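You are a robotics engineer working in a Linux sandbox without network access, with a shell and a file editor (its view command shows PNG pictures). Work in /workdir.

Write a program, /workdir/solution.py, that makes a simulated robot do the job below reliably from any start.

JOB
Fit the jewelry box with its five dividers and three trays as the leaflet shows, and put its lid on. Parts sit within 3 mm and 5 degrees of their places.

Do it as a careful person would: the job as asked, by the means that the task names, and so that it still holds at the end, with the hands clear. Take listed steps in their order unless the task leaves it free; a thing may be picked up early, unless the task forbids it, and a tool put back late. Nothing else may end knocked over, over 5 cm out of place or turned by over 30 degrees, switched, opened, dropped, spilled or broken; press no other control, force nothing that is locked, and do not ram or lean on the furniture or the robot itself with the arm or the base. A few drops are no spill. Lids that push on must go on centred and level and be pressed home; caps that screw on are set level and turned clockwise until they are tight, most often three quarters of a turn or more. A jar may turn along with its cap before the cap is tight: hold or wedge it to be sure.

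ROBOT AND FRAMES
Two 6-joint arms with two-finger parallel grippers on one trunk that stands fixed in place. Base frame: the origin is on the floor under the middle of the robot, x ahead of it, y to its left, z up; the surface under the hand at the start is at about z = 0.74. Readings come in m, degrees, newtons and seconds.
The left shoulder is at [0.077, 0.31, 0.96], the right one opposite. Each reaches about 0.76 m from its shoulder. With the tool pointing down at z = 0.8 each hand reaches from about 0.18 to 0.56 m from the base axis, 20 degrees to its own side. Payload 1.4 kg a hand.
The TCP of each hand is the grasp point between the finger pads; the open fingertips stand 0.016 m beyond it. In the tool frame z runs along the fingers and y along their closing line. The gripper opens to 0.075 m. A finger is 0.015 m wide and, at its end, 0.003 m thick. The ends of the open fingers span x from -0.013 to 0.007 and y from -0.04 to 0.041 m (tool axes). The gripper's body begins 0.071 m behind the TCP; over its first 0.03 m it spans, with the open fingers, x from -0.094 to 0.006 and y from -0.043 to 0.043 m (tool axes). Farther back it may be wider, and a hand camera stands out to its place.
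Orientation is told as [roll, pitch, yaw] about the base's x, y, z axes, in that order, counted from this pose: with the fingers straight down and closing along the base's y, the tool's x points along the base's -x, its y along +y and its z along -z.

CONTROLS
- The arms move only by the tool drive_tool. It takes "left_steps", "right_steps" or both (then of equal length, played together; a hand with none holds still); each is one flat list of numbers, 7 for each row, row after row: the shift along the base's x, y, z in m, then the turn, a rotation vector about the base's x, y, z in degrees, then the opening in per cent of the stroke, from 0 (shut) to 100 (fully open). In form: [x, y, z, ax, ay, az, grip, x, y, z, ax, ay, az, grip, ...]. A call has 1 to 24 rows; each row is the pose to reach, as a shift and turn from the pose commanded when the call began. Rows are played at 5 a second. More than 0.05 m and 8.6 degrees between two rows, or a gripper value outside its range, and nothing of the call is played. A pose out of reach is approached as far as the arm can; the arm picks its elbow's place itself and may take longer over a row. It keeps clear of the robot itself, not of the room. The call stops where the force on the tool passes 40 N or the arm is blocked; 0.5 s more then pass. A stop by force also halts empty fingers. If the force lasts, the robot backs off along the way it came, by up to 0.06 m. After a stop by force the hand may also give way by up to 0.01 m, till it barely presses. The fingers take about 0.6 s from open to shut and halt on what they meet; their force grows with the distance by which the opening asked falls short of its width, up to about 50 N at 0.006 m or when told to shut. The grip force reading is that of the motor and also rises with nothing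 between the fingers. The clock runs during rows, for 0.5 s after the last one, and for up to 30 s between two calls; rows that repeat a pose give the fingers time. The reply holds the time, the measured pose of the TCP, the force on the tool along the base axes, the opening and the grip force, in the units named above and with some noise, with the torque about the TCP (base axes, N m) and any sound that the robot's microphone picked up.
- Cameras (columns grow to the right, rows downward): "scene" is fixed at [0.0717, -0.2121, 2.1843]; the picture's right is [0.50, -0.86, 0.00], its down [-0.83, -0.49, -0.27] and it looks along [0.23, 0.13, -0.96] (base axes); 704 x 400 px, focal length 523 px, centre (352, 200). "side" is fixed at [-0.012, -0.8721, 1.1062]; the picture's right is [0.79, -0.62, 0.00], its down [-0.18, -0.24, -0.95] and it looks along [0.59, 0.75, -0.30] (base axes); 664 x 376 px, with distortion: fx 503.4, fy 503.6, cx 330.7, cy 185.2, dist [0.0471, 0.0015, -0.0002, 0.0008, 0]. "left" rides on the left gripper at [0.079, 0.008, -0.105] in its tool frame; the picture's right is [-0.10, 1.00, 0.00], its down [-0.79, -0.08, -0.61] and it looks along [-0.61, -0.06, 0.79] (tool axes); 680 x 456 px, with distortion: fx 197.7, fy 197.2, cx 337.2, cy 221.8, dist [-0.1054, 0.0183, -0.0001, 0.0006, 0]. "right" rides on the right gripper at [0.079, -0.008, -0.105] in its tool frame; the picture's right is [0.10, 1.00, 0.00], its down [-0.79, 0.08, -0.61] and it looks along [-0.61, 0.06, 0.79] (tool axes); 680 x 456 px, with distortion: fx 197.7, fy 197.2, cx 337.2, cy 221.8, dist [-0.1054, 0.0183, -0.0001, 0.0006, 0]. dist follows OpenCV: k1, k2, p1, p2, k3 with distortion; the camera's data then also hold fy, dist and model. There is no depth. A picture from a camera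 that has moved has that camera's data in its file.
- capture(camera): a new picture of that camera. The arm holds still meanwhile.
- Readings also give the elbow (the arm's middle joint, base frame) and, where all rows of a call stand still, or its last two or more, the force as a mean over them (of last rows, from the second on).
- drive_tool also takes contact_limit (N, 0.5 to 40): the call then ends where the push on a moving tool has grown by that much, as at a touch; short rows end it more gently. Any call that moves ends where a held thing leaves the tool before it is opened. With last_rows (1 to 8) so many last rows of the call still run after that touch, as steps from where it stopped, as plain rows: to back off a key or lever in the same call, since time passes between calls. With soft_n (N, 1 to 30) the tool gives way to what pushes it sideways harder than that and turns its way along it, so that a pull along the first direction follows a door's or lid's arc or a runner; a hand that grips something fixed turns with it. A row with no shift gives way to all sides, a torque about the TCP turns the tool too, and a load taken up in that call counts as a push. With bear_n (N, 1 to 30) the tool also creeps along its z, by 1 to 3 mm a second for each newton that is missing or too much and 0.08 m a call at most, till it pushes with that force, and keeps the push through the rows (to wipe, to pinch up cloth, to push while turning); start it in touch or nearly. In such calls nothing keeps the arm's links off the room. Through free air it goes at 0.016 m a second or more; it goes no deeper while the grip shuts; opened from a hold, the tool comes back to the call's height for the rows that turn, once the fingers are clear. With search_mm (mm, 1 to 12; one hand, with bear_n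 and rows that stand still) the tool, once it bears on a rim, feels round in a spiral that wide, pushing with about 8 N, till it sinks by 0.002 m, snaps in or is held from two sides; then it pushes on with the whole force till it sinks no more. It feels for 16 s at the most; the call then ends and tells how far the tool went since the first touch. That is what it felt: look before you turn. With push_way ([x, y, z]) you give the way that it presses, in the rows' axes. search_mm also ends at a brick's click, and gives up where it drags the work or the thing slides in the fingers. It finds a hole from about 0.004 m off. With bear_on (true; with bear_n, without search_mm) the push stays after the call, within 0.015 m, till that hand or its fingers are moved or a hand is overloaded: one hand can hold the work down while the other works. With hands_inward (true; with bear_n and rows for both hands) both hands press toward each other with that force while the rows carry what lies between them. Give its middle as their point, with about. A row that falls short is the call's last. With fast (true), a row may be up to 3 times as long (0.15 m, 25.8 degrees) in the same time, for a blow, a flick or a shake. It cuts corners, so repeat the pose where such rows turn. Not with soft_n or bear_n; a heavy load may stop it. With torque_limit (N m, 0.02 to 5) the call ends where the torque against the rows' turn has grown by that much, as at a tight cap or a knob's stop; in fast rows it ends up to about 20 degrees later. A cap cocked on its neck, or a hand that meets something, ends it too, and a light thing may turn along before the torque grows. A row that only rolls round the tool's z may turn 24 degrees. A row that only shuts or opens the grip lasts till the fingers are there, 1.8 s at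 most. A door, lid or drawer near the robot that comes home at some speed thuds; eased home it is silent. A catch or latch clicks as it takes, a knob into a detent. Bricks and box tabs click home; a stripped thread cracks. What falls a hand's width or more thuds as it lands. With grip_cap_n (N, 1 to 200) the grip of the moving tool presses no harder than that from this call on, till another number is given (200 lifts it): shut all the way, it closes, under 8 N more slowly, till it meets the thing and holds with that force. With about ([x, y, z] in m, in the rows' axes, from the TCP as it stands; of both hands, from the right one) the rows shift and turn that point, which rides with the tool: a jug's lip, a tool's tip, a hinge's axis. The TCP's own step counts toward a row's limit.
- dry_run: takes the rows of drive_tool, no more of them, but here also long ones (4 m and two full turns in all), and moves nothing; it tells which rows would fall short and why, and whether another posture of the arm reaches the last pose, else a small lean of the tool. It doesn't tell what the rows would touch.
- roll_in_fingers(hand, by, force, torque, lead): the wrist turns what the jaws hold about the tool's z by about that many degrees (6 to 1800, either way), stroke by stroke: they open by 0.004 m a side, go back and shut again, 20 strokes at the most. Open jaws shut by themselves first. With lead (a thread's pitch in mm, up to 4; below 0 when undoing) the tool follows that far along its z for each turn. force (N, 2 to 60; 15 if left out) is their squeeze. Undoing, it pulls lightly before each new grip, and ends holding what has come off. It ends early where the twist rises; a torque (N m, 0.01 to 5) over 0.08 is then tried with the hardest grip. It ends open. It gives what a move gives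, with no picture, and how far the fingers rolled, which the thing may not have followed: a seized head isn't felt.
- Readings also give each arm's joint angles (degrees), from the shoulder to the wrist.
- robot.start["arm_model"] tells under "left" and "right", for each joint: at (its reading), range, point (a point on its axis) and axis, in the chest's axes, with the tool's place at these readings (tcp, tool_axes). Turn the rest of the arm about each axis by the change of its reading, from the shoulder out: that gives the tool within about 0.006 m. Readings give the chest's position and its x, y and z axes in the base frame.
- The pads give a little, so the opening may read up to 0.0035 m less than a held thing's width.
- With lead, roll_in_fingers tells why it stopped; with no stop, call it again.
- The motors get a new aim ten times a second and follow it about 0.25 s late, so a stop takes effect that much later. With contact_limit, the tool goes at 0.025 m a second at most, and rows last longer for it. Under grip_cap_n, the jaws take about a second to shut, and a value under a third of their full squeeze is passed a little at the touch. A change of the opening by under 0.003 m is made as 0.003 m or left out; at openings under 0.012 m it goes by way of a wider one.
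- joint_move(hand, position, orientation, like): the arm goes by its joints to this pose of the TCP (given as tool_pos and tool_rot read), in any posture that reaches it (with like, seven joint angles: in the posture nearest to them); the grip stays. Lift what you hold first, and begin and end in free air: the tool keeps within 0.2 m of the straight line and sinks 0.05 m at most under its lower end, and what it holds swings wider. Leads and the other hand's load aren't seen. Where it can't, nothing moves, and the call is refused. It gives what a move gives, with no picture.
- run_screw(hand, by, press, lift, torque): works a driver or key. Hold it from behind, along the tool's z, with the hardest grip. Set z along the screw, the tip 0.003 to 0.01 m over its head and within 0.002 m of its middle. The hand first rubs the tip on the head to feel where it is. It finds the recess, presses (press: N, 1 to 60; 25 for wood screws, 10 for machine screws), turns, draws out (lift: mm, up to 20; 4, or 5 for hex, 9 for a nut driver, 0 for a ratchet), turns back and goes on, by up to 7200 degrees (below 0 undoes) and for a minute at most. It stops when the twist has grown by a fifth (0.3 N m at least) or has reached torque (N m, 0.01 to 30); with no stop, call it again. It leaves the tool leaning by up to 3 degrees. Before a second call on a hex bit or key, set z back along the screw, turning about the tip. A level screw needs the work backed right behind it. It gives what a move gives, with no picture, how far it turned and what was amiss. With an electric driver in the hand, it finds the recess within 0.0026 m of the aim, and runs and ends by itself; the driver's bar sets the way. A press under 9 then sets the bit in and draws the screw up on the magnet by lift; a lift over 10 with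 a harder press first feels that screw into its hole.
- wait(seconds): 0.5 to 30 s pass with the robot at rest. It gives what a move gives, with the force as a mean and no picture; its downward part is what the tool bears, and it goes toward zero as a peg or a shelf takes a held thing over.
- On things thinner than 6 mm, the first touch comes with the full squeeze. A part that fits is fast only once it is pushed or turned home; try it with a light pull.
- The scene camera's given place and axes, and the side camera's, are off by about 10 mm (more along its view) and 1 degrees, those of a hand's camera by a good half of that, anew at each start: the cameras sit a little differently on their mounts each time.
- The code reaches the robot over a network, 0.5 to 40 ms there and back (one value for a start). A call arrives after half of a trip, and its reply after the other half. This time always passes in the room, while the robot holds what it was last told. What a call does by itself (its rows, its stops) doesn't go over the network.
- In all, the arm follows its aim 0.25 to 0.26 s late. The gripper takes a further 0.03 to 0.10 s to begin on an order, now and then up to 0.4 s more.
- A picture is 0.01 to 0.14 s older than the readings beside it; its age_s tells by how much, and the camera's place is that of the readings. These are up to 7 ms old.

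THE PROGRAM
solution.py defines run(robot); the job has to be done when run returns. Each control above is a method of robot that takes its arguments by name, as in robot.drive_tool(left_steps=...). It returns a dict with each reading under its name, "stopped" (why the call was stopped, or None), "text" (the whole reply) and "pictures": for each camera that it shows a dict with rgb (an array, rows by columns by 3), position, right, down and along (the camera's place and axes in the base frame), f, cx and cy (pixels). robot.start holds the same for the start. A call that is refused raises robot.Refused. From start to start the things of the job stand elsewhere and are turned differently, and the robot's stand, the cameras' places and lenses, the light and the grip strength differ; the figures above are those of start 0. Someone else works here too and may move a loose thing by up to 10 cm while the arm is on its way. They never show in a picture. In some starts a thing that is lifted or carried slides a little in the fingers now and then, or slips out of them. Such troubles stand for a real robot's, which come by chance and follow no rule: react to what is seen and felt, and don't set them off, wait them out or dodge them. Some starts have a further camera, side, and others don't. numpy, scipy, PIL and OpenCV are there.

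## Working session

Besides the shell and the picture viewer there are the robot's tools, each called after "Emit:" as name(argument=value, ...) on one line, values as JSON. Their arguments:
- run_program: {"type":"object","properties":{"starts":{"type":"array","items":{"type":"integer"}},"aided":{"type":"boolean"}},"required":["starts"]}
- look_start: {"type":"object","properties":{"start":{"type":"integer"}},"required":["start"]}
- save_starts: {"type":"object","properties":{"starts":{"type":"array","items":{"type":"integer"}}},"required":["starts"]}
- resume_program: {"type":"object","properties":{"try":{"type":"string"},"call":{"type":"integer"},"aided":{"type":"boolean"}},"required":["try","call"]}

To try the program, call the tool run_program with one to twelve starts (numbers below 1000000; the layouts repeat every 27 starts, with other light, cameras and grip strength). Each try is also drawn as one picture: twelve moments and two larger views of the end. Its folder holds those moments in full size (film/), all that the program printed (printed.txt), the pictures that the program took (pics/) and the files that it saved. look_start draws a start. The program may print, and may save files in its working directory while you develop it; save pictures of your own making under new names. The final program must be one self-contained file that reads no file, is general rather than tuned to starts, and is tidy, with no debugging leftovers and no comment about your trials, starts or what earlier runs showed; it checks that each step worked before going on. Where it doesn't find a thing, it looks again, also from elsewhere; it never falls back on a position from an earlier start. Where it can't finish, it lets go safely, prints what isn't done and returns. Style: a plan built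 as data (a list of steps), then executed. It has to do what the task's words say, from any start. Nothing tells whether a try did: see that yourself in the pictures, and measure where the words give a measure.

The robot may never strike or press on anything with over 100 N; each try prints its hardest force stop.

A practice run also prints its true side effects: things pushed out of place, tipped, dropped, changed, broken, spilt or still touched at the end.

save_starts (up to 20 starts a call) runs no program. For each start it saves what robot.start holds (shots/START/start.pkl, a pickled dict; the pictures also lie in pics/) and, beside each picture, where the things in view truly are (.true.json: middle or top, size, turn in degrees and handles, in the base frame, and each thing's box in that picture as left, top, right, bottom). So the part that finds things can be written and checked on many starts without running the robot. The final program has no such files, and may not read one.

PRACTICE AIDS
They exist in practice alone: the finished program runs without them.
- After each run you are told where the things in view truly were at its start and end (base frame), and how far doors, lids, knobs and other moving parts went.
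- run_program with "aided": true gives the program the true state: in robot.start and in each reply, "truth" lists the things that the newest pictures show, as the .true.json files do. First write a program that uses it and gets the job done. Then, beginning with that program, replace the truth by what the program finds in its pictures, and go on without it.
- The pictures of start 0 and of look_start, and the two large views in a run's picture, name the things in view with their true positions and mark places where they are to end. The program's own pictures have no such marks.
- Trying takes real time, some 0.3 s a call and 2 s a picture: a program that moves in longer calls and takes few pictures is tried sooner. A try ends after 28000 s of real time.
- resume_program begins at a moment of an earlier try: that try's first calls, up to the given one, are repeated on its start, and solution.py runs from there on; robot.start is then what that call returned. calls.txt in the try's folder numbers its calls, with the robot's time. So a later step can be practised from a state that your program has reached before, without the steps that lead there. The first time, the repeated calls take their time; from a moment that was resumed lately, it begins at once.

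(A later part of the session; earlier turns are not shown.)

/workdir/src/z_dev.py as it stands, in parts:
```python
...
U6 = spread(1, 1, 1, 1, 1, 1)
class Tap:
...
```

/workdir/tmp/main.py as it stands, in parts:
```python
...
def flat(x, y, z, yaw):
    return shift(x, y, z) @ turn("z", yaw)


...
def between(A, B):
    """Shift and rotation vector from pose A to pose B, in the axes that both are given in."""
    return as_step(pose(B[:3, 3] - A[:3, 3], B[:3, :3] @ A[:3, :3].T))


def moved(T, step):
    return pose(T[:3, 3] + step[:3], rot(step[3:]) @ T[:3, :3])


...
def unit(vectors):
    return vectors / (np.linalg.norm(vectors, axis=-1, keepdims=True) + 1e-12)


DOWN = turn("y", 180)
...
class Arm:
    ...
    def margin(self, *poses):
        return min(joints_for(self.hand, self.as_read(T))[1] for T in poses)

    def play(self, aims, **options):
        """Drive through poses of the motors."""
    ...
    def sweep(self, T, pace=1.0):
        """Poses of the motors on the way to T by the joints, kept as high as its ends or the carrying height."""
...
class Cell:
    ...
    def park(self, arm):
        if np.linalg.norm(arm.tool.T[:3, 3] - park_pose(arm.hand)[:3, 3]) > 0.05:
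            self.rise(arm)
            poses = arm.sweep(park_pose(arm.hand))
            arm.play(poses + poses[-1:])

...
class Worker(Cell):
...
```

```bash
cd /workdir; cat src/h_work.py src/z_dev.py; cat tmp/dev.py tmp/t_joint.py build.py
```

```text
# ---------------------------------------------------------------- the work

FINGERTIPS = shift(z=10 * MM)
SLIDE = spread(2, 0.2, 2, 0.2, 2, 0.2)     # how a thing may slide between the pads, about the fingertips
NUDGES = ((0, 0), (0, 0), (0, 0.8), (0, -0.8), (1, 0), (-1, 0), (0, 0))     # where to try at a ledge (mm)


class Worker(Cell):

    def find_all(self):
        for arm in self.arms:
            self.calibrate(arm)
        self.survey()

    # -- taking and letting go

    def regard(self, arm, thing):
        """Look at a thing that is to be taken; it has to be where it is believed to be."""
        near = [other for other in self.loose() if other is not thing and other.kind.name != "board"
                and np.linalg.norm(other.T[:2, 3] - thing.T[:2, 3]) < 0.16]
        if not self.look(arm, thing, *near)[thing]:
            self.belief.loosen(thing, spread(8, 8, 3, 3, 3, 6))
            if not self.match(arm.view, arm, thing):
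                raise Trouble(f"the {thing.kind.name} is not where it was")

    def approach(self, thing, grasp):
        arm, T = grasp.arm, grasp.taking(thing.T)
        arm.opening = grasp.opening(30)
        self.travel(arm, T @ shift(z=(CARRY_HEIGHT - arm.lowest(T)) / T[2, 2]))
        self.regard(arm, thing)

    def grip(self, thing, choose):
        """Close a hand on a thing, by the grasp that `choose` gives for its latest pose."""
        grasp = None
        for _ in range(4):
            last, grasp = grasp, choose()
            if grasp is None:
                raise Trouble(f"no grasp reaches the {thing.kind.name}")
            if last and last.arm is grasp.arm and last.tool[:3, 1] @ grasp.tool[:3, 1] > 0.9:
                break
            self.approach(thing, grasp)
        arm = grasp.arm
        arm.opening = grasp.opening(18)
        arm.settle(grasp.taking(thing.T) @ shift(z=-0.028), 2 * MM)
        self.regard(arm, thing)
        arm.settle(grasp.taking(thing.T) @ shift(z=-0.022), 1.5 * MM, rounds=3)
        arm.settle(grasp.taking(thing.T), 1.5 * MM, rounds=2)
        self.regard(arm, thing)
        miss = as_step(inv(grasp.taking(thing.T)) @ arm.tool.T)
        if np.linalg.norm(miss[:3]) > 5 * MM:
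            raise Trouble(f"the fingers did not get round the {thing.kind.name}")
        arm.set_opening(0)
        if not -3.6 * MM < arm.width - grasp.width < 4 * MM:
            raise Trouble(f"the fingers missed the {thing.kind.name}")
        return grasp

    def pick(self, thing, choose):
        grasp = self.grip(thing, choose)
        arm, boxed = grasp.arm, thing.parent is self.box
        off = as_step(inv(arm.tool.T @ FINGERTIPS) @ thing.T @ grasp.tool @ FINGERTIPS) * [1, 0, 1, 0, 1, 0]
        self.belief.put(thing, arm.tool.T @ FINGERTIPS @ as_pose(off) @ inv(grasp.tool @ FINGERTIPS), arm.tool, np.zeros(6))
        self.belief.loosen(thing, spread(1, 1, 1, 1.5, 1, 1.5), arm.tool.T @ FINGERTIPS)
        arm.held, arm.grasp, thing.place = thing, grasp, None
        way = np.array([0, 0, 1]) - arm.tool.T[:3, 2] * (not boxed)
        arm.glide(pose(0.015 * way / way[2]) @ arm.tool.T, 0.005)
        self.rise(arm, way=way if boxed else -arm.tool.T[:3, 2])
        self.check_hold(arm)

    def check_hold(self, arm):
        thing = arm.held
        self.belief.loosen(thing, SLIDE, arm.tool.T @ FINGERTIPS)
        if not self.look(arm, thing)[thing]:
            self.belief.loosen(thing, 4 * SLIDE, arm.tool.T @ FINGERTIPS)
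            if self.match(arm.view, arm, thing) is False:
                raise Trouble(f"the {thing.kind.name} does not show in the fingers")

    def let_go(self, arm, parent):
        thing = arm.held
        arm.set_opening(arm.grasp.opening(9))
        self.belief.put(thing, thing.T, parent, spread(1.5, 1.5, 1.5, 2, 1.5, 1))
        arm.held = None
        arm.glide(shift(z=0.02) @ arm.tool.T, 0.007)
        self.rise(arm)

    # -- the box

    def awkwardness(self, B):
        """How hard it is to reach all places in the box when it stands at B."""
        left, right = self.arms
        total = 0
        for arm, name, x, y in ((left, "long", 0, 20.5), (left, "short", 45, 0), (right, "red", -60, 0), (right, "lid", 0, 0)):
            kind = KINDS[name]
            goal = B @ flat(x * MM, y * MM, (BOX_RIM - kind.ledges[0]) * MM, 90 * (name == "short"))
            total += min(((pitch - kind.pitch) / 15) ** 2 + self.putting(
                arm, grip_pose(*kind.grips[0][:4], pitch), goal, hover_height(kind))[0] for pitch in (5, 15, 25, 35))
        return total

    def crowding(self, start, end):
        """How much the box would crowd other things on its way and at its end: the cost and the worst of them."""
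        way, costs = between(start, end), []
        for thing in self.loose():
            if thing is not self.box and np.linalg.norm(thing.T[:2, 3] - end[:2, 3]) < 0.42:
                points = footprint(thing.shape, thing.T)
                gaps = [gap(self.box.shape, moved(start, way * t), points) for t in np.linspace(0, 1, 6)]
                wanted = 8 * MM if thing.kind.name == "board" else 20 * MM
                short = max(0, min(gaps[0], 8 * MM) - min(gaps)) + max(0, wanted - gaps[-1]) / 2
                costs.append(((short / (5 * MM)) ** 2, thing))
        return sum(cost for cost, _ in costs), max(costs, key=lambda pair: pair[0], default=(0, None))[1]

    def box_site(self):
        """Where the box is best worked on, and what has to make room for it first."""
        now = self.box.T
        sites = [now] + [flat(x, y, now[2, 3], yaw) for x in np.arange(0.32, 0.47, 0.02)
                         for y in np.arange(-0.03, 0.13, 0.025) for yaw in (-102, -90, -78)]
        options = []
        for B in sites:
            cost = self.awkwardness(B) + (B is not now) * (1 + 8 * np.linalg.norm(B[:2, 3] - now[:2, 3]))
            if cost < min((option[0] for option in options), default=np.inf):
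                crowding, worst = self.crowding(now, B)
                options.append((cost + crowding, B, None))
                if worst and worst.kind.name in ("red", "green", "blue", "lid"):
                    worst.located = False
                    options.append((cost + 6 + self.crowding(now, B)[0], B, worst))
                    worst.located = True
        return min(options, key=lambda option: option[0])[1:]

    def bring_box(self):
        """Slide the box to where both arms can work in it."""
        box = self.box
        for _ in range(4):
            if not box.located:
                raise Trouble("the box was not found")
            site, obstacle = self.box_site()
            if obstacle:
                self.set_aside(obstacle, keep_clear=[moved(box.T, between(box.T, site) * t) for t in (0.5, 1)])
            elif np.allclose(site, box.T):
                return
            else:
                self.slide_box(site)

    def slide_box(self, site):
        box = self.box

        def choose():
            found = [(grasp.cost + self.strain(grasp.arm, [grasp.taking(site), shift(z=0.04) @ grasp.taking(site)]), grasp)
                     for grasp in self.grasps(box, box.T, self.arms) if abs(grasp.roll) < 5]
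            found = sorted((pair for pair in found if pair[0] < np.inf), key=lambda pair: pair[0])
            return next((grasp for _, grasp in found if self.can_take(box, box.T, grasp)), None)
        grasp = self.grip(box, choose)
        arm, start, hold = grasp.arm, box.T, inv(box.T) @ grasp.arm.tool.T
        arm.held, arm.grasp = None, grasp
        try:
            arm.follow([B @ hold for B in arm.line(start, site, 0.008)])
        finally:
            end = arm.tool.T @ inv(hold)
            box.local = moved(start, between(start, end) * [1, 1, 0, 0, 0, 1])
            self.belief.loosen(box, spread(6, 6, 0.3, 0.1, 0.1, 5))
        arm.glide(arm.tool.T)
        arm.set_opening(grasp.opening(20))
        self.rise(arm)
        self.regard(arm, box)

    # -- moving a thing out of the way or into reach

    def resting_places(self, thing, keep_clear):
        """Free level poses for a thing on the table or on a board, nearest first."""
        found = []
        obstacles = [(other.shape, other.T) for other in self.loose() if other is not thing and other.kind.name != "board"]
        obstacles += [(self.box.shape, B) for B in keep_clear]
        for x, y, yaw in itertools.product(np.arange(0.26, 0.56, 0.04), np.arange(-0.48, 0.49, 0.04), range(0, 180, 45)):
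            T = flat(x, y, TABLE, yaw)
            points = footprint(thing.shape, T, 0.025)
            if points[:, 0].min() < 0.2 or abs(points[:, 1]).max() > 0.54:
                continue
            if any(gap(shape, S, points) < 0.035 for shape, S in obstacles):
                continue
            for board in self.loose("board"):
                if gap(BOARD, board.T, points) < 0.012:
                    racked = board.T[1, 3] > self.box.T[1, 3]
                    within = (abs(apply(inv(board.T), points)[:, :2]) < BOARD.bounds[1, :2] - 0.01).all()
                    T = shift(z=BOARD.bounds[1, 2]) @ T if within and not racked else None
                    break
            if T is not None:
                found.append(T)
        return sorted(found, key=lambda T: np.linalg.norm(T[:2, 3] - thing.T[:2, 3]))

    def rest_for(self, thing, arm, tool, keep_clear, goal):
        """Where a thing that is held by a tool pose can be put down so that it can be taken well afterwards."""
        for T in self.resting_places(thing, keep_clear):
            cost, half = self.putting(arm, tool, T, 0.08)
            if cost < 1 and self.room(T @ half @ tool, 0.04, thing) > 0:
                after = self.transfer(thing, T, goal) if goal is not None else next(iter(self.grasps(thing, T, self.arms)), None)
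                if after and after.cost < 4:
                    return T @ half
        raise Trouble(f"there is no room to put the {thing.kind.name} down")

    def set_aside(self, thing, keep_clear=(), goal=None):
        if thing.parent not in (arm.tool for arm in self.arms):
            self.pick(thing, lambda: next((grasp for grasp in self.grasps(thing, thing.T, self.arms)
                                           if self.can_take(thing, thing.T, grasp)), None))
        arm = next(arm for arm in self.arms if arm.held is thing)
        T = self.rest_for(thing, arm, inv(thing.local), keep_clear, goal)
        self.travel(arm, shift(z=CARRY_HEIGHT - T[2, 3]) @ T @ inv(thing.local))
        self.check_hold(arm)
        arm.settle(shift(z=0.012) @ T @ inv(thing.local), 3 * MM)
        for height in np.arange(8, -14, -4) * MM:
            arm.glide(shift(z=height) @ T @ inv(thing.local))
            if thing.T[2, 3] - T[2, 3] > height + 3 * MM:
                break
        self.let_go(arm, None)
        self.belief.put(thing, flat(*thing.T[:2, 3], T[2, 3], yaw_of(thing.T)), None, spread(5, 5, 2, 2, 2, 4))
        self.regard(arm, thing)

    # -- putting a part into the box

    def post(self, watcher, arm, poses, T):
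        """Set the free hand where its camera best shows a part at T while the other hand passes through poses."""
        view, thing = watcher.view, arm.held
        points = np.r_[apply(T, thing.shape.points[::len(thing.shape.points) // 20]),
                       apply(self.box.T, footprint(self.box.shape, shift(z=BOX_RIM * MM), 0.06)[:-1])]
        busy = np.concatenate([arm_balls(arm.hand, arm.as_read(P)) for P in poses])
        holder, side, best = gripper_shape(arm.width), SIDE[watcher.hand], (0, None)
        for bearing, distance, skew, pitch in itertools.product(range(60, 181, 20), (0.16, 0.19, 0.22, 0.26),
                                                                (-45, -25, 0, 25, 45), (0, 25)):
            eye = flat(*self.box.T[:2, 3], TABLE + 0.2, side * bearing) @ shift(x=distance)
            P = eye @ turn("z", 180 + skew) @ turn("y", -pitch) @ DOWN @ pose(-watcher.camera.local[:3, 3])
            P = shift(z=max(0, CARRY_HEIGHT - watcher.lowest(P))) @ P
            C = P @ watcher.camera.local
            rays, local = points - C[:3, 3], apply(inv(C), points)
            ranges = np.linalg.norm(rays, axis=1)
            shown = view.shows(view.pixels(local)) & (local[:, 2] > 0.45 * ranges)
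            if (shown / ranges).sum() > best[0] and watcher.margin(P) > 4:
                value = (shown * (holder.cast(poses[1], C[:3, 3], rays)[0] > 1) / ranges).sum()
                if value > best[0] and ball_gap(arm_balls(watcher.hand, watcher.as_read(P)), busy) > 0.025:
                    best = value, P
        if best[1] is not None:
            watcher.opening = 0.012
            self.travel(watcher, best[1])

    def watch(self, arm, thing, both_hands=True):
        """Look at a part and the box; each has to show to one of the hands."""
        views = [self.look(arm, thing, self.box) if thing.parent is arm.tool else self.look(arm, self.box, thing)]
        if both_hands or not all(views[0].values()):
            views.append(self.look(self.other(arm), self.box, thing))
        for one in (self.box, thing):
            if not any(seen[one] for seen in views):
                raise Trouble(f"the {one.kind.name} does not show where it should")

    def seat(self, arm, place):
        """Lower the held part into its place, past each ledge on the way."""
        thing = arm.held
        place = place @ self.putting(arm, inv(thing.local), self.box.T @ place, hover_height(thing.kind))[1]

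        def tool(height, x=0, y=0, yaw=0):
            return self.box.T @ place @ flat(x * MM, y * MM, height * MM, yaw) @ inv(thing.local)

        def heights():
            foot = thing.shape.corners[::2]
            return apply(inv(self.box.T @ place) @ thing.T, foot)[:, 2] / MM

        def wiggle(height, size):
            phases = np.linspace(0, 4 * np.pi, 21)
            sizes = size * np.minimum(1, np.minimum(phases, phases[::-1]) / 1.8)
            arm.follow([tool(height, s * np.cos(a), s * np.sin(a), 0.5 * s * np.sin(1.5 * a)) for a, s in zip(phases, sizes)])

        rim, hover = thing.kind.ledges[0], hover_height(thing.kind) / MM
        self.travel(arm, tool(hover))
        self.check_hold(arm)
        self.post(self.other(arm), arm, [tool(hover), tool(rim), tool(0)], tool(rim) @ thing.local)
        self.watch(arm, thing)
        arm.settle(tool(rim + 7), 1.5 * MM)
        self.watch(arm, thing)
        for ledge in thing.kind.ledges:
            for attempt, nudge in enumerate(NUDGES):
                if ledge == rim or attempt:
                    arm.settle(tool(ledge + 3, *nudge), 0.6 * MM, reach=0.06)
                else:
                    arm.glide(tool(ledge + 2), 0.005)
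                arm.glide(tool(ledge - 4, *nudge), 0.002)
                if heights().mean() > ledge - 2.5:
                    wiggle(ledge - 4, 2)
                if ledge == rim or heights().mean() > ledge - 2.5:
                    self.belief.loosen(thing, SLIDE / 3, arm.tool.T @ FINGERTIPS)
                    self.belief.loosen(self.box, spread(0.7, 0.7, 0, 0, 0, 0.3))
                    self.watch(arm, thing)
                if heights().mean() < ledge - 2 and heights().max() < ledge - 0.8:
                    break
            else:
                raise Trouble(f"the {thing.kind.name} does not go in")
        arm.glide(tool(2), 0.005)
        arm.glide(tool(-3), 0.003)
        self.let_go(arm, self.box)
        self.watch(arm, thing)

    def is_home(self, thing, place):
        middle = pose(thing.shape.bounds.mean(0))
        misses = [between(place @ half @ middle, thing.local @ middle) for half in (np.eye(4), turn("z", 180))]
        return thing.parent is self.box and any(
            np.linalg.norm(miss[:3]) < 2.4 * MM and np.linalg.norm(miss[3:]) < 4.5 * DEG for miss in misses)

    def put_in(self, name, x, y, yaw):
        """Put a part of a kind at its place in the box (mm and degrees in the box's frame)."""
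        place = flat(x * MM, y * MM, (BOX_RIM - KINDS[name].ledges[0]) * MM, yaw)
        parts = [thing for thing in self.of_kind(name) if thing.located and thing.place is None]
        if not parts:
            raise Trouble(f"no {name} was found")
        thing = min(parts, key=lambda part: (part.parent is None, np.linalg.norm(part.T[:2, 3])))
        if not any(arm.held is thing for arm in self.arms):
            if self.transfer(thing, thing.T, self.box.T @ place) is None:
                self.set_aside(thing, goal=self.box.T @ place)
            self.pick(thing, lambda: self.transfer(thing, thing.T, self.box.T @ place))
        self.seat(next(arm for arm in self.arms if arm.held is thing), place)
        if not self.is_home(thing, place):
            raise Trouble(f"the {name} does not sit in its place")
        thing.place = place

    # -- after trouble

    def recover(self):
        for arm in self.arms:
            if arm.held and arm.width < max(arm.grasp.width - 3.6 * MM, 0.6 * MM):
                self.belief.put(arm.held, arm.held.T, None, spread(50, 50, 50, 30, 30, 30))
                arm.held.located, arm.held = False, None
            if arm.held is None and arm.opening == 0:
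                arm.set_opening(arm.width + 0.012)
            self.rise(arm)
        self.survey()

    def finish(self):
        for arm in self.arms:
            self.park(arm)


# ---------------------------------------------------------------- the plan

PLAN = [
    ("find the things", Worker.find_all, ()),
    ("slide the box within reach of both arms", Worker.bring_box, ()),
    ("fit the far long divider", Worker.put_in, ("long", 0, 20.5, 0)),
    ("fit the near long divider", Worker.put_in, ("long", 0, -20.5, 0)),
    ("fit the right short divider", Worker.put_in, ("short", 45, 0, 90)),
    ("fit the middle short divider", Worker.put_in, ("short", 0, 0, 90)),
    ("fit the left short divider", Worker.put_in, ("short", -45, 0, 90)),
    ("put the red tray on the left", Worker.put_in, ("red", -59.8, 0, 0)),
    ("put the green tray in the middle", Worker.put_in, ("green", 0, 0, 0)),
    ("put the blue tray on the right", Worker.put_in, ("blue", 59.8, 0, 0)),
    ("put the lid on", Worker.put_in, ("lid", 0, 0, 0)),
]
ATTEMPTS = 3


def run(robot):
    worker, left = Worker(robot), list(PLAN)
    failures = 0
    while left and failures < ATTEMPTS:
        title, action, arguments = left[0]
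        try:
            if failures:
                worker.recover()
            action(worker, *arguments)
            left, failures = left[1:], 0
        except (Trouble, robot.Refused) as trouble:
            print(f"{title}: {trouble}")
            failures += 1
    worker.finish()
    print("not done: " + "; ".join(step[0] for step in left) if left else "done")

# ======== dev hooks
import pickle, time, sys, os, traceback
np.set_printoptions(precision=1, suppress=True, linewidth=200)
U6 = spread(1, 1, 1, 1, 1, 1)
class Tap:
    def __init__(s, r):
        s.r, s.start, s.Refused, s.n, s.truth, s.log, s.t = r, r.start, r.Refused, 0, {}, [], 0
    def __getattr__(s, name):
        if name.startswith('__'): raise AttributeError(name)
        def call(**k):
            s.n += 1; r = getattr(s.r, name)(**k); s.t = r.get('time_s', s.t); s.last = r
            tr = r.get('truth') or []
            s.truth = tr['things'] if isinstance(tr, dict) else tr
            s.log.append((name, k, {a: b for a, b in r.items() if a != 'pictures'}))
            if r.get('stopped') or 'sound' in r.get('text', '').lower() or 'hear' in r.get('text', '').lower(): say('!!', r['stopped'], [l for l in r['text'].splitlines() if ':' not in l[:26] or 'sound' in l.lower()])
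            return r
        return call
TAP = None; T0 = time.time()
def say(*a): print('#%d' % TAP.n, *a, flush=True)
def wrap(cls, name, before=None, after=None):
    f = getattr(cls, name)
    def g(s, *a, **k):
        if before: before(s, *a, **k)
        r = f(s, *a, **k)
        if after: after(s, r, *a, **k)
        return r
    setattr(cls, name, g)
    for i, st in enumerate(PLAN):
        if st[1] is f: PLAN[i] = (st[0], g, st[2])
FITS = []
_fe = fit_edges
def fit_edges(view, edges, expected, doubt):
    f = _fe(view, edges, expected, doubt); FITS.append((edges, f, expected)); return f
class Dump(pickle.Pickler):
    def persistent_id(s, o):
        if isinstance(o, type) and o.__name__ in ('Worker', 'Arm', 'Frame', 'Belief', 'Thing', 'Grasp', 'View', 'Tap'): return 'class', o.__name__
        if isinstance(o, Kind): return 'kind', o.name
        if isinstance(o, Shape): return 'shape', next(k for k in KINDS if KINDS[k].shape is o)
        if isinstance(o, Tap): return 'tap', ''
class Load(pickle.Unpickler):
    def persistent_load(s, p): return {'class': lambda n: globals()[n], 'kind': KINDS.get, 'shape': lambda n: KINDS[n].shape, 'tap': lambda n: TAP}[p[0]](p[1])
def snapshot(s, tag):
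    views = [a.view for a in s.arms]
    for a in s.arms: a.view = None
    os.makedirs('snap', exist_ok=True)
    with open('snap/%s_%04d.pkl' % (tag, TAP.n), 'wb') as f: Dump(f).dump(s)
    for a, v in zip(s.arms, views): a.view = v
_pic = Cell.picture
def picture(s, camera):
    p = _pic(s, camera); snapshot(s, 'snap'); return p
Cell.picture = picture
_match = Cell.match
def match(s, view, arm, thing):
    k = len(FITS); r = _match(s, view, arm, thing)
    NOTE.append(thing.kind.name + (':-' if len(FITS) == k else ':%s%.2f/%d/s%.0f' % ('' if r else 'X', FITS[-1][1].agreement, len(FITS[-1][0].points), FITS[k][1].surprise)))
    if not INLOOK: say('  rematch', NOTE.pop())
    return r
Cell.match = match
NOTE = []; INLOOK = False; GOAL = [None]
def rel(s, thing):
    return min((between(GOAL[0] @ h, inv(s.box.T) @ thing.T) / U6 for h in (np.eye(4), turn('z', 180))), key=lambda d: abs(d[5]))
_look = Cell.look
def look(s, arm, *things):
    global INLOOK
    NOTE.clear(); FITS.clear(); INLOOK = True; r = _look(s, arm, *things); INLOOK = False
    part = [t for t in things if t is not s.box][:1]
    say('look', arm.hand[0].upper(), ' '.join(NOTE), *(['rel', rel(s, part[0])] if GOAL[0] is not None and s.box in things and part else []))
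    return r
Cell.look = look
def b_seat(s, arm, place): GOAL[0] = place; snapshot(s, 'seat')
wrap(Worker, 'seat', b_seat, lambda s, r, *a: GOAL.__setitem__(0, None))
def b_put(s, *a): GOAL[0] = None; say('==== put_in', a, 't=%.0f real=%.0f' % (TAP.t, time.time() - T0)); snapshot(s, 'step')
def true_rel(s, *_):
    if not TAP.truth: return
    b = [x for x in TAP.truth if x['name'] == 'jewelry box']
    if b:
        B = flat(*b[0]['centre'][:2], TABLE, b[0]['yaw'])
        say('truth', [(x['name'][:5], *(apply(inv(B), np.array(x['centre'])) / MM).round(1).tolist(), x['tilt']) for x in TAP.truth if x is not b[0] and np.hypot(*np.subtract(x['centre'], b[0]['centre'])[:2]) < .08])
wrap(Worker, 'put_in', b_put, true_rel)
wrap(Worker, 'approach', lambda s, t, g: say('approach', t.kind.name, g.arm.hand, 'pitch %.0f roll %d w %.1f cost %.1f' % (np.arccos(-g.tool[2, 2]) / DEG, g.roll, g.width / MM, g.cost), t.T[:3, 3] / MM, '%.0f' % yaw_of(t.T)))
wrap(Worker, 'grip', None, lambda s, g, t, c: say('gripped w %.1f' % (g.arm.width / MM), 'miss', as_step(inv(g.taking(t.T)) @ g.arm.tool.T) / U6, 'err', between(g.arm.read, g.arm.tool.T) / U6))
wrap(Worker, 'check_hold', None, lambda s, r, a: say('hold', as_step(inv(FINGERTIPS) @ a.held.local @ a.grasp.tool @ FINGERTIPS) / U6, 'w %.1f' % (a.width / MM)))
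wrap(Worker, 'slide_box', lambda s, B: say('slide', s.box.T[:2, 3] / MM, '%.0f' % yaw_of(s.box.T), '->', B[:2, 3] / MM, '%.0f' % yaw_of(B)), lambda s, r, B: say('box at', s.box.T[:3, 3] / MM, '%.0f' % yaw_of(s.box.T)))
wrap(Cell, 'survey', None, lambda s, r: say('survey', ' '.join('%s(%.0f,%.0f,%.0f)' % (t.kind.name, *t.T[:2, 3] / MM, yaw_of(t.T)) if t.located else t.kind.name + '?' for t in s.things if t.parent is None)))
def a_follow(a, r, poses, **k):
    if GOAL[0] is not None and a.held and VERBOSE: say('   go' if len(poses) < 20 else '   wiggle', 'miss', between(poses[-1], a.tool.T) / U6, 'rel', rel(WORKER[0], a.held), 'F', np.array(TAP.last[a.hand + '_force']))
wrap(Arm, 'follow', None, a_follow)
WORKER = [None]; VERBOSE = True
wrap(Worker, '__init__', None, lambda s, r, *a: WORKER.__setitem__(0, s))
_run = run
def run(robot):
    global TAP
    TAP = Tap(robot)
    try: _run(TAP)
    except Exception: traceback.print_exc(file=sys.stdout)
    finally: pickle.dump(TAP.log, open('log.pkl', 'wb')); say('end t=%.0f real=%.0f' % (TAP.t, time.time() - T0))
import sys,pickle,glob,json,os
src=open('/workdir/tmp/main.py').read()+'\n'+open('/workdir/src/z_dev.py').read()
exec(compile(src,'devsol','exec'),globals())
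sys.path.insert(0,'/workdir/tmp')
from mont import mont
class _T: n=0; t=0; truth=[]
TAP=_T()
def snap(run,n,tag='snap'):
    s=Load(open(glob.glob(f'/workdir/runs/{run}*/snap/{tag}_{n:04d}.pkl')[0],'rb')).load(); WORKER[0]=s; return s
def pic(run,n):
    f=glob.glob(f'/workdir/runs/{run}*/pics/{n:03d}_*.png')[0]; d=json.load(open(f[:-3]+'json')); d['rgb']=cv2.imread(f)[...,::-1].copy(); d['name']=f.split('_')[-1][:-4]; return d
def log(run): return pickle.load(open(glob.glob(f'/workdir/runs/{run}*/log.pkl')[0],'rb'))
def overlay(p,view,fits,scale=2):
    im=cv2.resize(p['rgb'][...,::-1],None,fx=scale,fy=scale,interpolation=cv2.INTER_CUBIC)
    for e,f,ex in fits:
        px,n,_=e.project(view,f.M); o,w=edge_offsets(view,e,px,n,1.5)
        for q,a,b in zip(px,o,w): cv2.circle(im,tuple(np.round(((q+.5)*scale-.5)*8).astype(int).tolist()),7,(0,255,0) if b>0 and abs(a)<.8 else (0,0,255),-1,cv2.LINE_AA,3)
    return im
from dev import *
np.set_printoptions(precision=2)
L=log('008'); s=pickle.load(open('shots/0/start.pkl','rb'))
def rd(r,h='left'): return pose(r[h+'_tool_pos'],Rotation.from_euler('xyz',r[h+'_tool_rot'],degrees=True).as_matrix()@DOWN[:3,:3])
aim=rd(s); q0=None
for n,(name,k,r) in enumerate(L,1):
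    if 'left_steps' in k:
        rows=np.reshape(k['left_steps'],(-1,7)); a0=joints_for('left',aim)[0]; aim=moved(aim,rows[-1,:6]*np.repeat([1,DEG],3))
        if 'out of reach' in r['text']: aim=rd(r); print('short',[l for l in r['text'].splitlines() if 'out of' in l])
        a=joints_for('left',aim)[0]; q=joints_for('left',rd(r))[0]
        if n<34 or 52<n<85: print(n,len(rows),'dcmd',(a-a0).round(1),'lag',a-q,'dq',(q-q0).round(1) if q0 is not None else '')
        q0=q
import sys,glob
def text(): return ''.join(open(f).read() for f in sorted(glob.glob('/workdir/src/[a-y]_*.py'))).rstrip()+'\n'
if __name__=='__main__':
    t=text(); open('/workdir/tmp/main.py','w').write(t)
    if len(sys.argv)>1:
        if sys.argv[1]=='dev': t+='\n'+open('/workdir/src/z_dev.py').read()
        for f in sys.argv[2:]: t+='\n'+open(f).read()
        open('/workdir/solution.py','w').write(t)
    print(len(t.splitlines()),'lines')
```

```bash
cd /workdir; python build.py; PYTHONDONTWRITEBYTECODE=1 python tmp/t_joint.py | head -70
```

```text
1422 lines
1 7 dcmd [-15.8  -5.8  12.7 -16.2  -4.9   4.1] lag [-0.04 -0.19 -0.01 -0.37 -0.42  0.5 ] dq 
4 24 dcmd [ 87.9  38.7 -23.5 -11.8  -3.8 -29.5] lag [-0.19  0.12  0.08 -0.55 -0.57 -0.73] dq [ 88.1  38.4 -23.6 -11.6  -3.7 -28.3]
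5 2 dcmd [ 2.5  1.1 -0.7 -0.3 -0.1 -0.9] lag [-0.02  0.26 -0.24 -0.27 -0.19 -0.48] dq [ 2.4  1.  -0.4 -0.6 -0.5 -1.1]
7 6 dcmd [ -3.3   8.1 -11.4   2.   -1.7  -7.2] lag [ 0.04  0.1   0.08  0.2  -0.23 -0.52] dq [ -3.3   8.3 -11.7   1.5  -1.6  -7.2]
9 2 dcmd [-0.4  0.4  0.7 -1.9  1.2  0.5] lag [-0.07  0.12  0.39 -0.54  0.41  0.02] dq [-0.3  0.4  0.4 -1.1  0.6 -0. ]
10 3 dcmd [ 0.7  2.   1.6 -3.6 -0.4  1. ] lag [ 0.03  0.59 -0.4  -0.3   0.06  0.44] dq [ 0.6  1.5  2.4 -3.8 -0.1  0.5]
11 2 dcmd [-0.3  0.3 -0.7  1.1 -0.1 -0.4] lag [ 0.05  0.57 -0.49  0.57 -0.   -0.  ] dq [-0.3  0.4 -0.6  0.2  0.   0. ]
13 3 dcmd [0. 0. 0. 0. 0. 0.] lag [-0.05  0.47 -0.4   0.49 -0.05  0.31] dq [ 0.1  0.1 -0.1  0.1  0.1 -0.3]
14 11 dcmd [  3.8 -13.9  24.6 -14.3   2.5  17.5] lag [ 0.12 -0.1   0.47  0.69 -0.4   1.48] dq [  3.6 -13.3  23.8 -14.5   2.8  16.3]
15 2 dcmd [-0.1  0.5 -0.8 -0.7  0.4 -1.5] lag [ 0.01  0.24 -0.16 -0.07 -0.06 -0.26] dq [-0.   0.1 -0.1  0.1  0.1  0.3]
16 3 dcmd [0. 0. 0. 0. 0. 0.] lag [ 0.03  0.17 -0.01 -0.15 -0.05 -0.24] dq [-0.   0.1 -0.1  0.1 -0.  -0. ]
17 4 dcmd [-0.  -4.1 -4.7  9.1  0.1  0.2] lag [-0.03 -0.4   0.15  0.13  0.    0.14] dq [ 0.  -3.5 -4.8  8.8 -0.  -0.1]
19 24 dcmd [-38.4  17.9 -30.3  19.4   3.2  96.7] lag [-0.09 -0.11  0.67  0.02  0.33  1.1 ] dq [-38.3  17.6 -30.9  19.5   2.9  95.8]
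20 10 dcmd [-11.2   5.2  -8.8   5.6   0.9  28.2] lag [-0.17  0.5  -0.53  0.62  0.05  0.57] dq [-11.1   4.6  -7.6   5.    1.2  28.7]
22 5 dcmd [-1.   4.5  1.8 -6.6  2.6 -3.9] lag [-0.05  0.23  0.15 -0.36  0.44 -0.27] dq [-1.2  4.8  1.1 -5.6  2.2 -3.1]
24 2 dcmd [ 0.4 -0.3  1.7 -1.7  0.4  1.2] lag [ 0.04 -0.22  0.67 -0.83  0.51  0.54] dq [ 0.3  0.1  1.2 -1.3  0.3  0.4]
25 3 dcmd [-0.3  1.8  2.2 -3.7 -0.5 -0.5] lag [-0.11 -0.2   1.43 -1.39  0.1   0.03] dq [-0.1  1.8  1.4 -3.2 -0.1 -0. ]
27 3 dcmd [0. 0. 0. 0. 0. 0.] lag [-0.12 -0.21  1.41 -1.33  0.    0.12] dq [ 0.   0.   0.  -0.1  0.1 -0.1]
28 5 dcmd [ 0.1 -1.2 -1.7  3.5 -0.  -0.1] lag [-0.09 -0.51  0.    0.86  0.05  0.  ] dq [ 0.1 -0.9 -0.3  1.4 -0.  -0. ]
29 5 dcmd [ 0.1 -3.1 -8.2 11.5 -0.  -0. ] lag [ 0.05 -0.39  0.03  0.29  0.04 -0.06] dq [-0.  -3.2 -8.2 12.  -0.   0.1]
31 24 dcmd [ 24.3   3.4  -6.9   4.1   0.5 -67. ] lag [ 0.07  0.1  -0.24  0.2   0.22 -0.56] dq [ 24.3   2.9  -6.6   4.2   0.3 -66.5]
32 23 dcmd [ 21.7   3.   -6.1   3.7   0.4 -59.8] lag [ 0.15 -0.71  1.7  -0.87  0.5  -0.42] dq [ 21.6   3.8  -8.1   4.8   0.1 -60. ]
short ['left hand out of reach, approached as far as the arm can: row 20 (row 20: the arm would meet the other arm; short by 0.011 m and 2.0 degrees)']
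56 4 dcmd [-0.   1.8  2.2 -6.8 -3.   0.1] lag [-0.36 -1.46  2.7  -2.46 -0.95  0.02] dq [ 0.   2.7  0.5 -4.7 -2.  -0. ]
57 2 dcmd [-0.2 -1.4  1.2 -1.  -0.3 -0. ] lag [-0.42 -1.36  1.34 -1.7  -1.04  0.01] dq [-0.1 -1.5  2.5 -1.7 -0.2 -0. ]
58 2 dcmd [-0.1 -0.1 -0.9  1.1 -0.1 -0. ] lag [-0.46 -0.91  0.25 -0.45 -0.98  0.03] dq [-0.  -0.6  0.2 -0.1 -0.2 -0. ]
59 2 dcmd [-0.1  0.4 -1.   0.5  0.5 -0. ] lag [-0.38 -0.66  0.52 -0.3  -0.52  0.02] dq [-0.1  0.2 -1.3  0.4  0.1 -0. ]
60 2 dcmd [ 0.3  0.2  0.1  0.2  0.1 -0. ] lag [-0.35 -0.34  0.03  0.03 -0.51 -0.04] dq [ 0.3 -0.1  0.6 -0.1  0.1  0. ]
63 2 dcmd [-0.3  0.   1.  -2.2  0.1  0. ] lag [-0.4  -0.4  -0.12 -0.84 -0.52  0.  ] dq [-0.2  0.1  1.2 -1.3  0.1 -0. ]
64 2 dcmd [ 0.1 -0.2 -0.5  1.1 -0.7 -0. ] lag [-0.42 -0.75  0.98 -0.53 -0.84  0.07] dq [ 0.1  0.2 -1.6  0.8 -0.4 -0.1]
65 2 dcmd [-0.1 -0.2  0.9 -1.1  1.1 -0.1] lag [-0.36 -1.24  2.24 -1.48 -0.   -0.05] dq [-0.1  0.3 -0.4 -0.1  0.3  0.1]
66 2 dcmd [ 0.3 -0.4  1.1 -0.3 -0.5  0.1] lag [-0.33 -0.66  0.44 -0.65 -0.42  0.07] dq [ 0.2 -1.   2.9 -1.1 -0.  -0.1]
67 2 dcmd [-0.3  0.5 -1.3  1.1 -0.  -0.1] lag [-0.36 -0.61  1.04 -0.51 -0.47 -0.06] dq [-0.2  0.4 -1.9  1.   0.   0.1]
68 6 dcmd [ 0.1 -0.   1.6 -2.5  0.   0.1] lag [-0.33 -0.85  1.55 -1.64 -0.38  0.12] dq [ 0.1  0.2  1.1 -1.4 -0.1 -0.1]
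69 22 dcmd [-0.1  0.  -0.3  0.5 -0.1 -0.2] lag [-0.38 -0.89  1.51 -0.89 -0.31  0.23] dq [-0.1  0.1 -0.3 -0.2 -0.1 -0.3]
72 2 dcmd [ 0.7  1.9 -4.5  4.5  2.2  1.1] lag [-0.24 -0.01  0.06  0.06  0.1   0.85] dq [ 0.5  1.  -3.   3.5  1.8  0.5]
73 2 dcmd [-0.3  0.5 -0.5  0.3 -0.6  0.2] lag [-0.27 -1.04  1.92 -1.12 -0.46  0.74] dq [-0.3  1.5 -2.4  1.5  0.   0.3]
74 2 dcmd [ 0.3 -0.8  1.5 -1.1  0.  -0.5] lag [-0.23 -1.73  2.29 -2.11 -0.55  0.29] dq [ 0.2 -0.1  1.1 -0.1  0.1 -0.1]
75 2 dcmd [-0.3 -0.6  0.5 -0.8  0.1 -0.1] lag [-0.32 -1.35  1.47 -1.49 -0.55  0.23] dq [-0.2 -1.   1.4 -1.4  0.1  0. ]
76 2 dcmd [ 0.3  0.4 -0.6  1.1 -0.6  0. ] lag [-0.33 -1.23  2.24 -1.14 -1.    0.24] dq [ 0.3  0.2 -1.4  0.7 -0.2 -0. ]
77 7 dcmd [-0.3  0.1  2.  -2.6  0.5 -0. ] lag [-0.37 -1.02  2.01 -1.78 -0.69  0.18] dq [-0.2 -0.1  2.3 -2.   0.2  0.1]
80 11 dcmd [ 0.1  2.3  6.6 -8.9  0.1  0.1] lag [-0.34 -0.52  1.2  -1.15 -0.42  0.1 ] dq [ 0.   1.8  7.4 -9.5 -0.2  0.1]
81 4 dcmd [ 0.   0.4  0.1 -0.2 -0.   0.1] lag [-0.37 -0.19  0.44 -0.54 -0.53  0.28] dq [ 0.1  0.   0.8 -0.8  0.1 -0. ]
82 3 dcmd [0. 0. 0. 0. 0. 0.] lag [-0.45 -0.78  1.47 -1.04 -0.61  0.2 ] dq [ 0.1  0.6 -1.   0.5  0.1  0.1]
83 4 dcmd [ 0.1 -2.1 -1.6  3.5  0.2  0. ] lag [-0.28 -1.22  1.09 -0.64 -0.4   0.37] dq [-0.  -1.7 -1.2  3.1 -0.  -0.1]
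84 4 dcmd [-0.  -1.9 -7.4  9.5 -0.  -0.1] lag [-0.27 -1.19  1.17 -0.53 -0.45  0.28] dq [-0.  -1.9 -7.5  9.4 -0.  -0. ]
short ['left hand out of reach, approached as far as the arm can: row 1 (row 1: the arm would meet the other arm; short by 0.013 m and 2.0 degrees)']
short ['left hand out of reach, approached as far as the arm can: row 19 (row 19: the arm would meet the other arm; short by 0.011 m and 2.0 degrees)']
short ['left hand out of reach, approached as far as the arm can: row 20 (row 20: the arm would meet the other arm; short by 0.013 m and 3.0 degrees)']
```

```bash
cd /workdir; cat tmp/base.py; ls runs/008_start0; cat runs/008_start0/printed.txt | cut -c1-220 | head -90
```

```text
import numpy as np, pickle, time
from scipy.spatial.transform import Rotation as Rot
np.set_printoptions(precision=4,suppress=True,linewidth=160)
DOWN=np.diag([-1.,1.,-1.])
def rot(v): return Rot.from_rotvec(np.asarray(v,float)).as_matrix()
def rv(R): return Rot.from_matrix(R).as_rotvec()
def rz(d): return rot([0,0,np.radians(d)])
def ry(d): return rot([0,np.radians(d),0])
def rx(d): return rot([np.radians(d),0,0])
def rpy(r): return Rot.from_euler('xyz',r,degrees=True).as_matrix()@DOWN
class X:
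    def __init__(s,robot):
        s.r=robot; s.last=robot.start; s.log=[]; s.grip={'left':100,'right':100}
        s.cmd={h:s.pose(h) for h in('left','right')}
        s.truth=robot.start.get('truth')
    def pose(s,h): return np.array(s.last[h+'_tool_pos']),rpy(s.last[h+'_tool_rot'])
    def rec(s,tag,r):
        if 'left_tool_pos' in r or 'right_tool_pos' in r: s.last={**s.last,**r}
        s.log.append((tag,dict(r),{h:s.cmd[h] for h in s.cmd}))
    def save(s): pickle.dump(s.log,open('log.pkl','wb'))
    def go(s,h,p,R=None,grip=None,step=0.03,astep=7,hold=0,say=True,**kw):
        p=np.array(p,float); p0,R0=s.cmd[h]
        if R is None: R=R0
        if grip is not None: s.grip[h]=grip
        d=p-p0; w=np.degrees(rv(R@R0.T))
        n=max(1,int(np.ceil(max(np.linalg.norm(d)/step,np.linalg.norm(w)/astep))))
        if n+hold>24:
            s.go(h,p0+d/2,rot(np.radians(w/2))@R0,None,step,astep,0,False,**kw); return s.go(h,p,R,None,step,astep,hold,say,**kw)
        rows=[]
        for i in range(1,n+1+hold):
            f=min(i/n,1); rows+=list(d*f)+list(w*f)+[s.grip[h]]
        r=s.r.drive_tool(**{h+'_steps':[float(x) for x in rows]},**kw)
        s.cmd[h]=(p,R); s.rec('go',r)
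        q,Q=s.pose(h)
        if say: print('t%.1f'%r['time_s'],h,'cmd',p,'err mm',(q-p)*1000,'deg',np.degrees(rv(Q@R.T)).round(1),'F',r[h+'_force'],'w',r[h+'_gripper_width'],'stop',r['stopped'])
        return r
    def cap(s,c,tag=''):
        r=s.r.capture(camera=c); s.rec('cap_'+c+tag,r); return r
    def thing(s,n):
        t=s.truth['things'] if isinstance(s.truth,dict) else s.truth
        return [x for x in t if x['name']==n]
calls.txt
film
film.png
log.pkl
pics
printed.txt
snap
solution.py
#3 survey box(438,-12,-101) board(478,305,84) board(478,-315,95) long(548,293,85) long(503,305,84) short(360,315,85) short(408,312,85) short(455,308,85) red(398,-485,8) green(498,-200,76) blue(353,-292,131) lid(605,-370,
#3 slide [437.5 -12.5] -101 -> [420.  20.] -90
#3 approach box left pitch 10 roll 0 w 10.3 cost 0.0 [437.5 -12.5 740. ] -101
#6 look L box:0.89/361/s9
#8 look L box:0.78/345/s15
#12 look L box:0.77/297/s0
#13 gripped w 10.7 miss [ 1.3 -0.   0.8  0.   0.2  0.1] err [-2.   2.6 -5.3  2.1  1.8  0.5]
#18 look L box:0.88/360/s1
#18 box at [430.2  15.8 740.1] -90
#18 ==== put_in ('long', 0, 20.5, 0) t=34 real=32
#18 approach long left pitch 0 roll 0 w 5.6 cost 0.0 [549.2 301.1 749. ] 84
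#21 look L long:0.96/121/s7 long:0.98/126/s13 short:0.95/167/s6 short:0.86/220/s1 short:0.94/146/s1
#23 look L long:0.97/128/s1 long:1.00/153/s1 short:0.87/178/s0 short:0.94/165/s0 short:0.95/172/s0
#26 look L long:0.84/120/s6 long:1.00/154/s1 short:0.99/180/s1 short:0.95/168/s0 short:0.96/108/s0
#27 gripped w 5.6 miss [-2.5 -0.4 -0.  -0.2  0.1  0. ] err [-3.2 -3.4 -2.6 -0.7  1.3  1.8]
#30 look L long:0.94/53/s0
#30 hold [ 2.4 -0.2  0.3 -0.5 -0.2 -0.5] w 5.6
#33 look L long:0.96/119/s0
#33 hold [ 2.7 -0.1  0.4 -0.7  0.4 -0.4] w 5.6
#38 look L long:0.98/123/s0 box:0.91/242/s11 rel [-473.5 -192.5  192.5    6.8    6.9  -70.9]
#39 look R box:0.94/437/s13 long:- rel [-473.2 -192.7  192.3    6.8    6.9  -70.8]
fit the far long divider: the left arm stopped: out of reach
#42    go miss [-3.5  1.6 -6.4  0.7  0.9 -0.4] rel [-24.4 -14.7  70.9  -1.    0.3   4.3] F [ 1.  -0.6 -1.5]
#43    go miss [-3.   0.6 -3.3  0.5  0.6 -0.2] rel [-25.2 -18.   73.9  -1.6   0.8   4.1] F [-1.8  1.6  0.1]
#48 survey box(429,24,-89) board(530,313,83) board(515,-314,93) long(601,303,83) short(409,328,83) short(457,321,83) short(504,315,83) red(430,-480,7) green(538,-197,75) blue(388,-288,130) lid(643,-372,12)
#48 ==== put_in ('long', 0, 20.5, 0) t=104 real=105
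#51 look L long:0.95/125/s0
#51 hold [ 2.5 -0.1  1.3 -0.8  0.7 -0.4] w 5.6
#54 look L long:1.00/125/s0 box:0.91/296/s15 rel [-15.4  -8.3  80.1  -0.8   4.4  -0.2]
#55 look R box:0.95/410/s3 long:0.98/166/s1 rel [-15.3  -8.3  81.   -0.8   3.8  -0.1]
#56    go miss [-2.2  0.9 -6.7  1.2  0.9 -0.1] rel [-1.4 -2.6 54.3 -0.8  1.2 -0.1] F [-3.9  3.7 -1.2]
#57    go miss [-2.4  1.5 -5.6  0.6  0.4  0. ] rel [-1.8 -2.6 55.4 -0.4  0.6  0. ] F [ 2.1 -1.3 -1.1]
#58    go miss [-1.7  0.6 -1.9  0.1  0.1  0. ] rel [-0.6 -1.8 59.1 -0.1  0.1  0. ] F [ 1.8 -1.9 -1.3]
#59    go miss [ 1.8 -0.6  2.1 -0.3 -0.5  0.1] rel [ 0.8  2.  63.1  0.5 -0.3  0.1] F [-2.1  0.8 -1. ]
#60    go miss [-1.  -0.9  0.4 -0.  -0.2 -0.1] rel [ 0.9 -1.  61.4  0.2 -0.  -0.1] F [ 2.2 -1.5 -0.3]
#61 look L long:1.00/122/s0 box:0.97/317/s3 rel [-0.3 -1.8 60.8 -0.   0.2 -0. ]
#62 look R box:0.93/389/s2 long:0.95/167/s1 rel [-0.3 -1.8 60.5 -0.2  0.3 -0.1]
#63    go miss [-0.4  1.5 -2.2  0.3  0.1  0.1] rel [-1.7 -0.4 54.8 -0.1  0.3  0.1] F [ 2.7 -1.9  1.9]
#64    go miss [ 1.1 -2.3  3.1 -0.4 -0.2 -0.1] rel [ 2.5  1.2 60.1  0.2 -0.4 -0.1] F [ 0.2 -1.3  0.6]
#65    go miss [ 3.4 -1.6  2.  -0.3 -0.5  0.1] rel [ 1.7  3.6 59.   0.5 -0.3  0.1] F [-3.2  2.8 -0.6]
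#66    go miss [-2.6  0.5 -2.5  0.2  0.2 -0.2] rel [-0.7 -2.7 54.5 -0.2  0.2 -0.2] F [ 3.5 -2.   1.4]
#67    go miss [ 1.2  0.1  2.1 -0.1 -0.2  0.1] rel [-0.1  1.3 59.1  0.2 -0.1  0.1] F [-3.9  1.7 -0.6]
#68    go miss [ 1.1 -0.9  2.2 -0.2 -0.2 -0.1] rel [ 1.   1.2 52.2  0.2 -0.2 -0.1] F [ 2.4 -0.8  4.4]
#69    wiggle miss [ 3.1 -2.2  2.8 -0.6 -0.5 -0.4] rel [ 2.5  3.3 52.8  0.5 -0.6 -0.4] F [-0.7  0.7 -0.3]
#70 look L long:0.97/122/s1 box:0.96/309/s1 rel [ 3.7  2.7 52.9  0.4 -0.9 -0.4]
#71 look R box:0.97/400/s2 long:0.99/191/s8 rel [ 4.4  2.8 53.   0.3 -2.5 -0.3]
#72    go miss [ 0.  -0.6  2.3 -0.2 -0.3 -0.4] rel [ 0.7  0.1 59.3  0.3 -0.2 -0.4] F [-3.6  3.  -1. ]
#73    go miss [ 1.4  0.8 -0.   0.2  0.2  0.2] rel [-0.9  1.3 57.  -0.2  0.2  0.2] F [-3.1  2.9 -0.5]
#74    go miss [-2.5  1.8 -3.3  0.8  0.8 -0.1] rel [-2.2 -2.8 53.7 -0.8  0.8 -0.1] F [ 4.3 -3.1  0.8]
#75    go miss [ 0.4  1.8 -1.   0.2 -0.1  0.1] rel [-1.9  0.5 56.   0.1  0.2  0.1] F [ 3.6 -2.8 -0.4]
#76    go miss [ 0.4 -2.1  2.8 -0.2 -0.3 -0.2] rel [ 2.2  0.5 59.8  0.3 -0.2 -0.2] F [-0.4  0.4  0.3]
#77    go miss [ 1.   0.9  1.   0.1 -0.3  0.1] rel [-0.9  1.2 51.   0.3  0.1  0.1] F [-1.6  0.9  0.3]
#78 look L long:1.00/119/s0 box:0.98/311/s1 rel [-0.4  0.7 51.2  0.2  0.2  0. ]
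#79 look R box:0.97/422/s0 long:0.97/197/s1 rel [-0.5  0.7 51.   0.2  0.1 -0. ]
#80    go miss [ 0.3 -0.3  1.5 -0.3 -0.4  0.1] rel [ 0.4  0.4  3.5  0.4 -0.3  0.1] F [-0.6 -0.2  0.1]
#81    go miss [-0.6  0.1  2.6 -0.2 -0.4 -0. ] rel [-0.  -0.5 -0.4  0.4 -0.2 -0. ] F [ 1.2 -3.4  3.7]
#85 look L box:0.97/322/s2 long:0.97/117/s1 rel [ 0.1 -0.4 -0.8  0.  -0.6 -0.1]
#86 look R box:0.93/467/s1 long:0.99/152/s2 rel [-0.2 -0.3  0.3 -0.1 -0.1 -0.1]
#86 truth [('long ', -0.3, 20.0, 22.0, 0)]
#86 ==== put_in ('long', 0, -20.5, 0) t=161 real=164
#86 approach long left pitch 0 roll -3 w 5.6 cost 0.2 [600.8 303.3 749. ] 83
#88 look L long:0.98/130/s4 short:0.99/170/s1 short:0.99/163/s0
#92 look L long:0.98/208/s5 short:0.99/178/s1 short:0.99/164/s0
#98 look L long:0.75/105/s0 short:0.95/143/s1 short:0.99/159/s0
#99 gripped w 5.2 miss [ 1.7  0.8  0.3  0.1 -0.1  0.1] err [-5.4 -0.2 -4.2  0.3  2.1  1.6]
#102 look L long:1.00/52/s1
#102 hold [-1.  -0.1  0.6 -0.3  1.  -0.4] w 5.2
#104 look L long:1.00/118/s0
#104 hold [-0.9 -0.2  1.  -0.7  1.8 -0.3] w 5.2
#106 look L long:0.99/118/s0 box:0.83/318/s5 rel [-4.3  0.3 75.3 -0.1  2.9 -1.1]
#107 look R box:0.93/374/s18 long:0.97/132/s3 rel [-3.9  0.6 76.7 -0.3  1.7 -1. ]
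fit the near long divider: the left arm stopped: out of reach
#113 survey box(428,24,-89) board(530,315,83) board(515,-315,93) short(411,330,83) short(459,323,84) short(506,317,84) red(430,-483,7) green(538,-198,76) blue(390,-290,130) lid(643,-373,12)
#113 ==== put_in ('long', 0, -20.5, 0) t=201 real=209
#116 look L long:1.00/115/s0
#116 hold [-0.7 -0.1 -0.  -0.7  1.4 -0.4] w 5.2
#121 look L long:0.99/118/s0 box:0.97/289/s19 rel [-470.6 -143.7  196.1    7.7    4.7  -70.5]
#122 look R box:0.99/470/s1 long:- rel [-470.8 -143.6  196.1    7.7    4.7  -70.5]
fit the near long divider: the left arm stopped: out of reach
#125    go miss [ 2.7  0.6  2.8 -0.   0.2  0.2] rel [-8.   2.4 80.1  0.1 -0.4  3.5] F [-3.5  2.2 -0.8]
#130 survey box(428,26,-89) board(530,315,83) board(515,-315,93) short(412,330,83) short(459,325,84) short(507,318,84) red(430,-483,7) green(537,-197,76) blue(388,-290,130) lid(643,-373,12)
#130 ==== put_in ('long', 0, -20.5, 0) t=256 real=267
#133 look L long:1.00/114/s0
#133 hold [-0.7 -0.1  0.7 -0.8  1.9 -0.3] w 5.2
#138 look L long:1.00/117/s0 box:0.97/233/s0 rel [-482.4 -150.1  192.9    3.9    6.4  -72.4]
#139 look R box:0.99/464/s0 long:- rel [-482.5 -150.2  192.9    3.9    6.4  -72.4]
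fit the near long divider: the left arm stopped: out of reach
#142    go miss [ 1.4 -0.6 -1.  -0.   0.2  0.1] rel [-10.7   0.1  75.7  -0.7   0.1   2.3] F [-0.8  1.3 -0.8]
not done: fit the near long divider; fit the right short divider; fit the middle short divider; fit the left short divider; put the red tray on the left; put the green tray in the middle; put the blue tray on the right; 
#146 end t=310 real=315
```

```bash
cd /workdir; cat > tmp/x_servo.py <<'EOF'
def run(robot):
    global TAP
    TAP = Tap(robot); w = Worker(TAP); a = w.arms[0]; out = []
    def rec(tag):
        out.append((tag, a.aim.copy(), a.read.copy(), np.array(TAP.last['left_force']), np.array(TAP.last['left_torque']), np.array(TAP.last['left_joint angles']), TAP.t))
    def step(v, tag, rows=1, rest=0):
        A = a.aim; B = moved(A, np.array(v) * U6)
        a.play([moved(A, between(A, B) * (k + 1) / rows) for k in range(rows)] + [B] * rest); rec(tag)
    T = flat(0.43, 0.03, 0.86, 90) @ DOWN
    if a.margin(T) < 2: T = flat(0.43, 0.03, 0.86, -90) @ DOWN
    w.park(w.arms[1])
    p = a.sweep(T); a.play(p + p[-1:]); rec('arrive')
    r = unit(np.r_[T[:2, 3] - [0.06, 0.3], 0, 0, 0, 0]); z = np.array([0, 0, 1, 0, 0, 0.]); t = np.array([-r[1], r[0], 0, 0, 0, 0])
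    for k in range(8): step(0 * r, 'rest')
    for name, d in (('r', r), ('z', z), ('t', t)):
        for k in range(10): step(0.5 * d, name + '+')
        for k in range(20): step(-0.5 * d, name + '-')
        for k in range(10): step(0.5 * d, name + '+')
    for name, d in (('R', r), ('Z', z)):
        for s in (3, -3, 3, -3):
            step(s * d, name + 'jump')
            for k in range(3): step(0 * r, 'rest')
        for s in (6, -6, 6, -6):
            step(s * d, name + 'ramp', 12)
            for k in range(2): step(0 * r, 'rest')
    rng = np.random.default_rng(0); home = a.aim
    for k in range(60):
        v = rng.normal(0, 1, 6) * [1.5, 1.5, 1.5, .4, .4, .4] + 0.3 * between(a.aim, home) / U6
        step(v, 'rand', 1, 1)
    pickle.dump(out, open('servo.pkl', 'wb')); print('ok')
EOF
python build.py dev tmp/x_servo.py
```

```text
1551 lines
```

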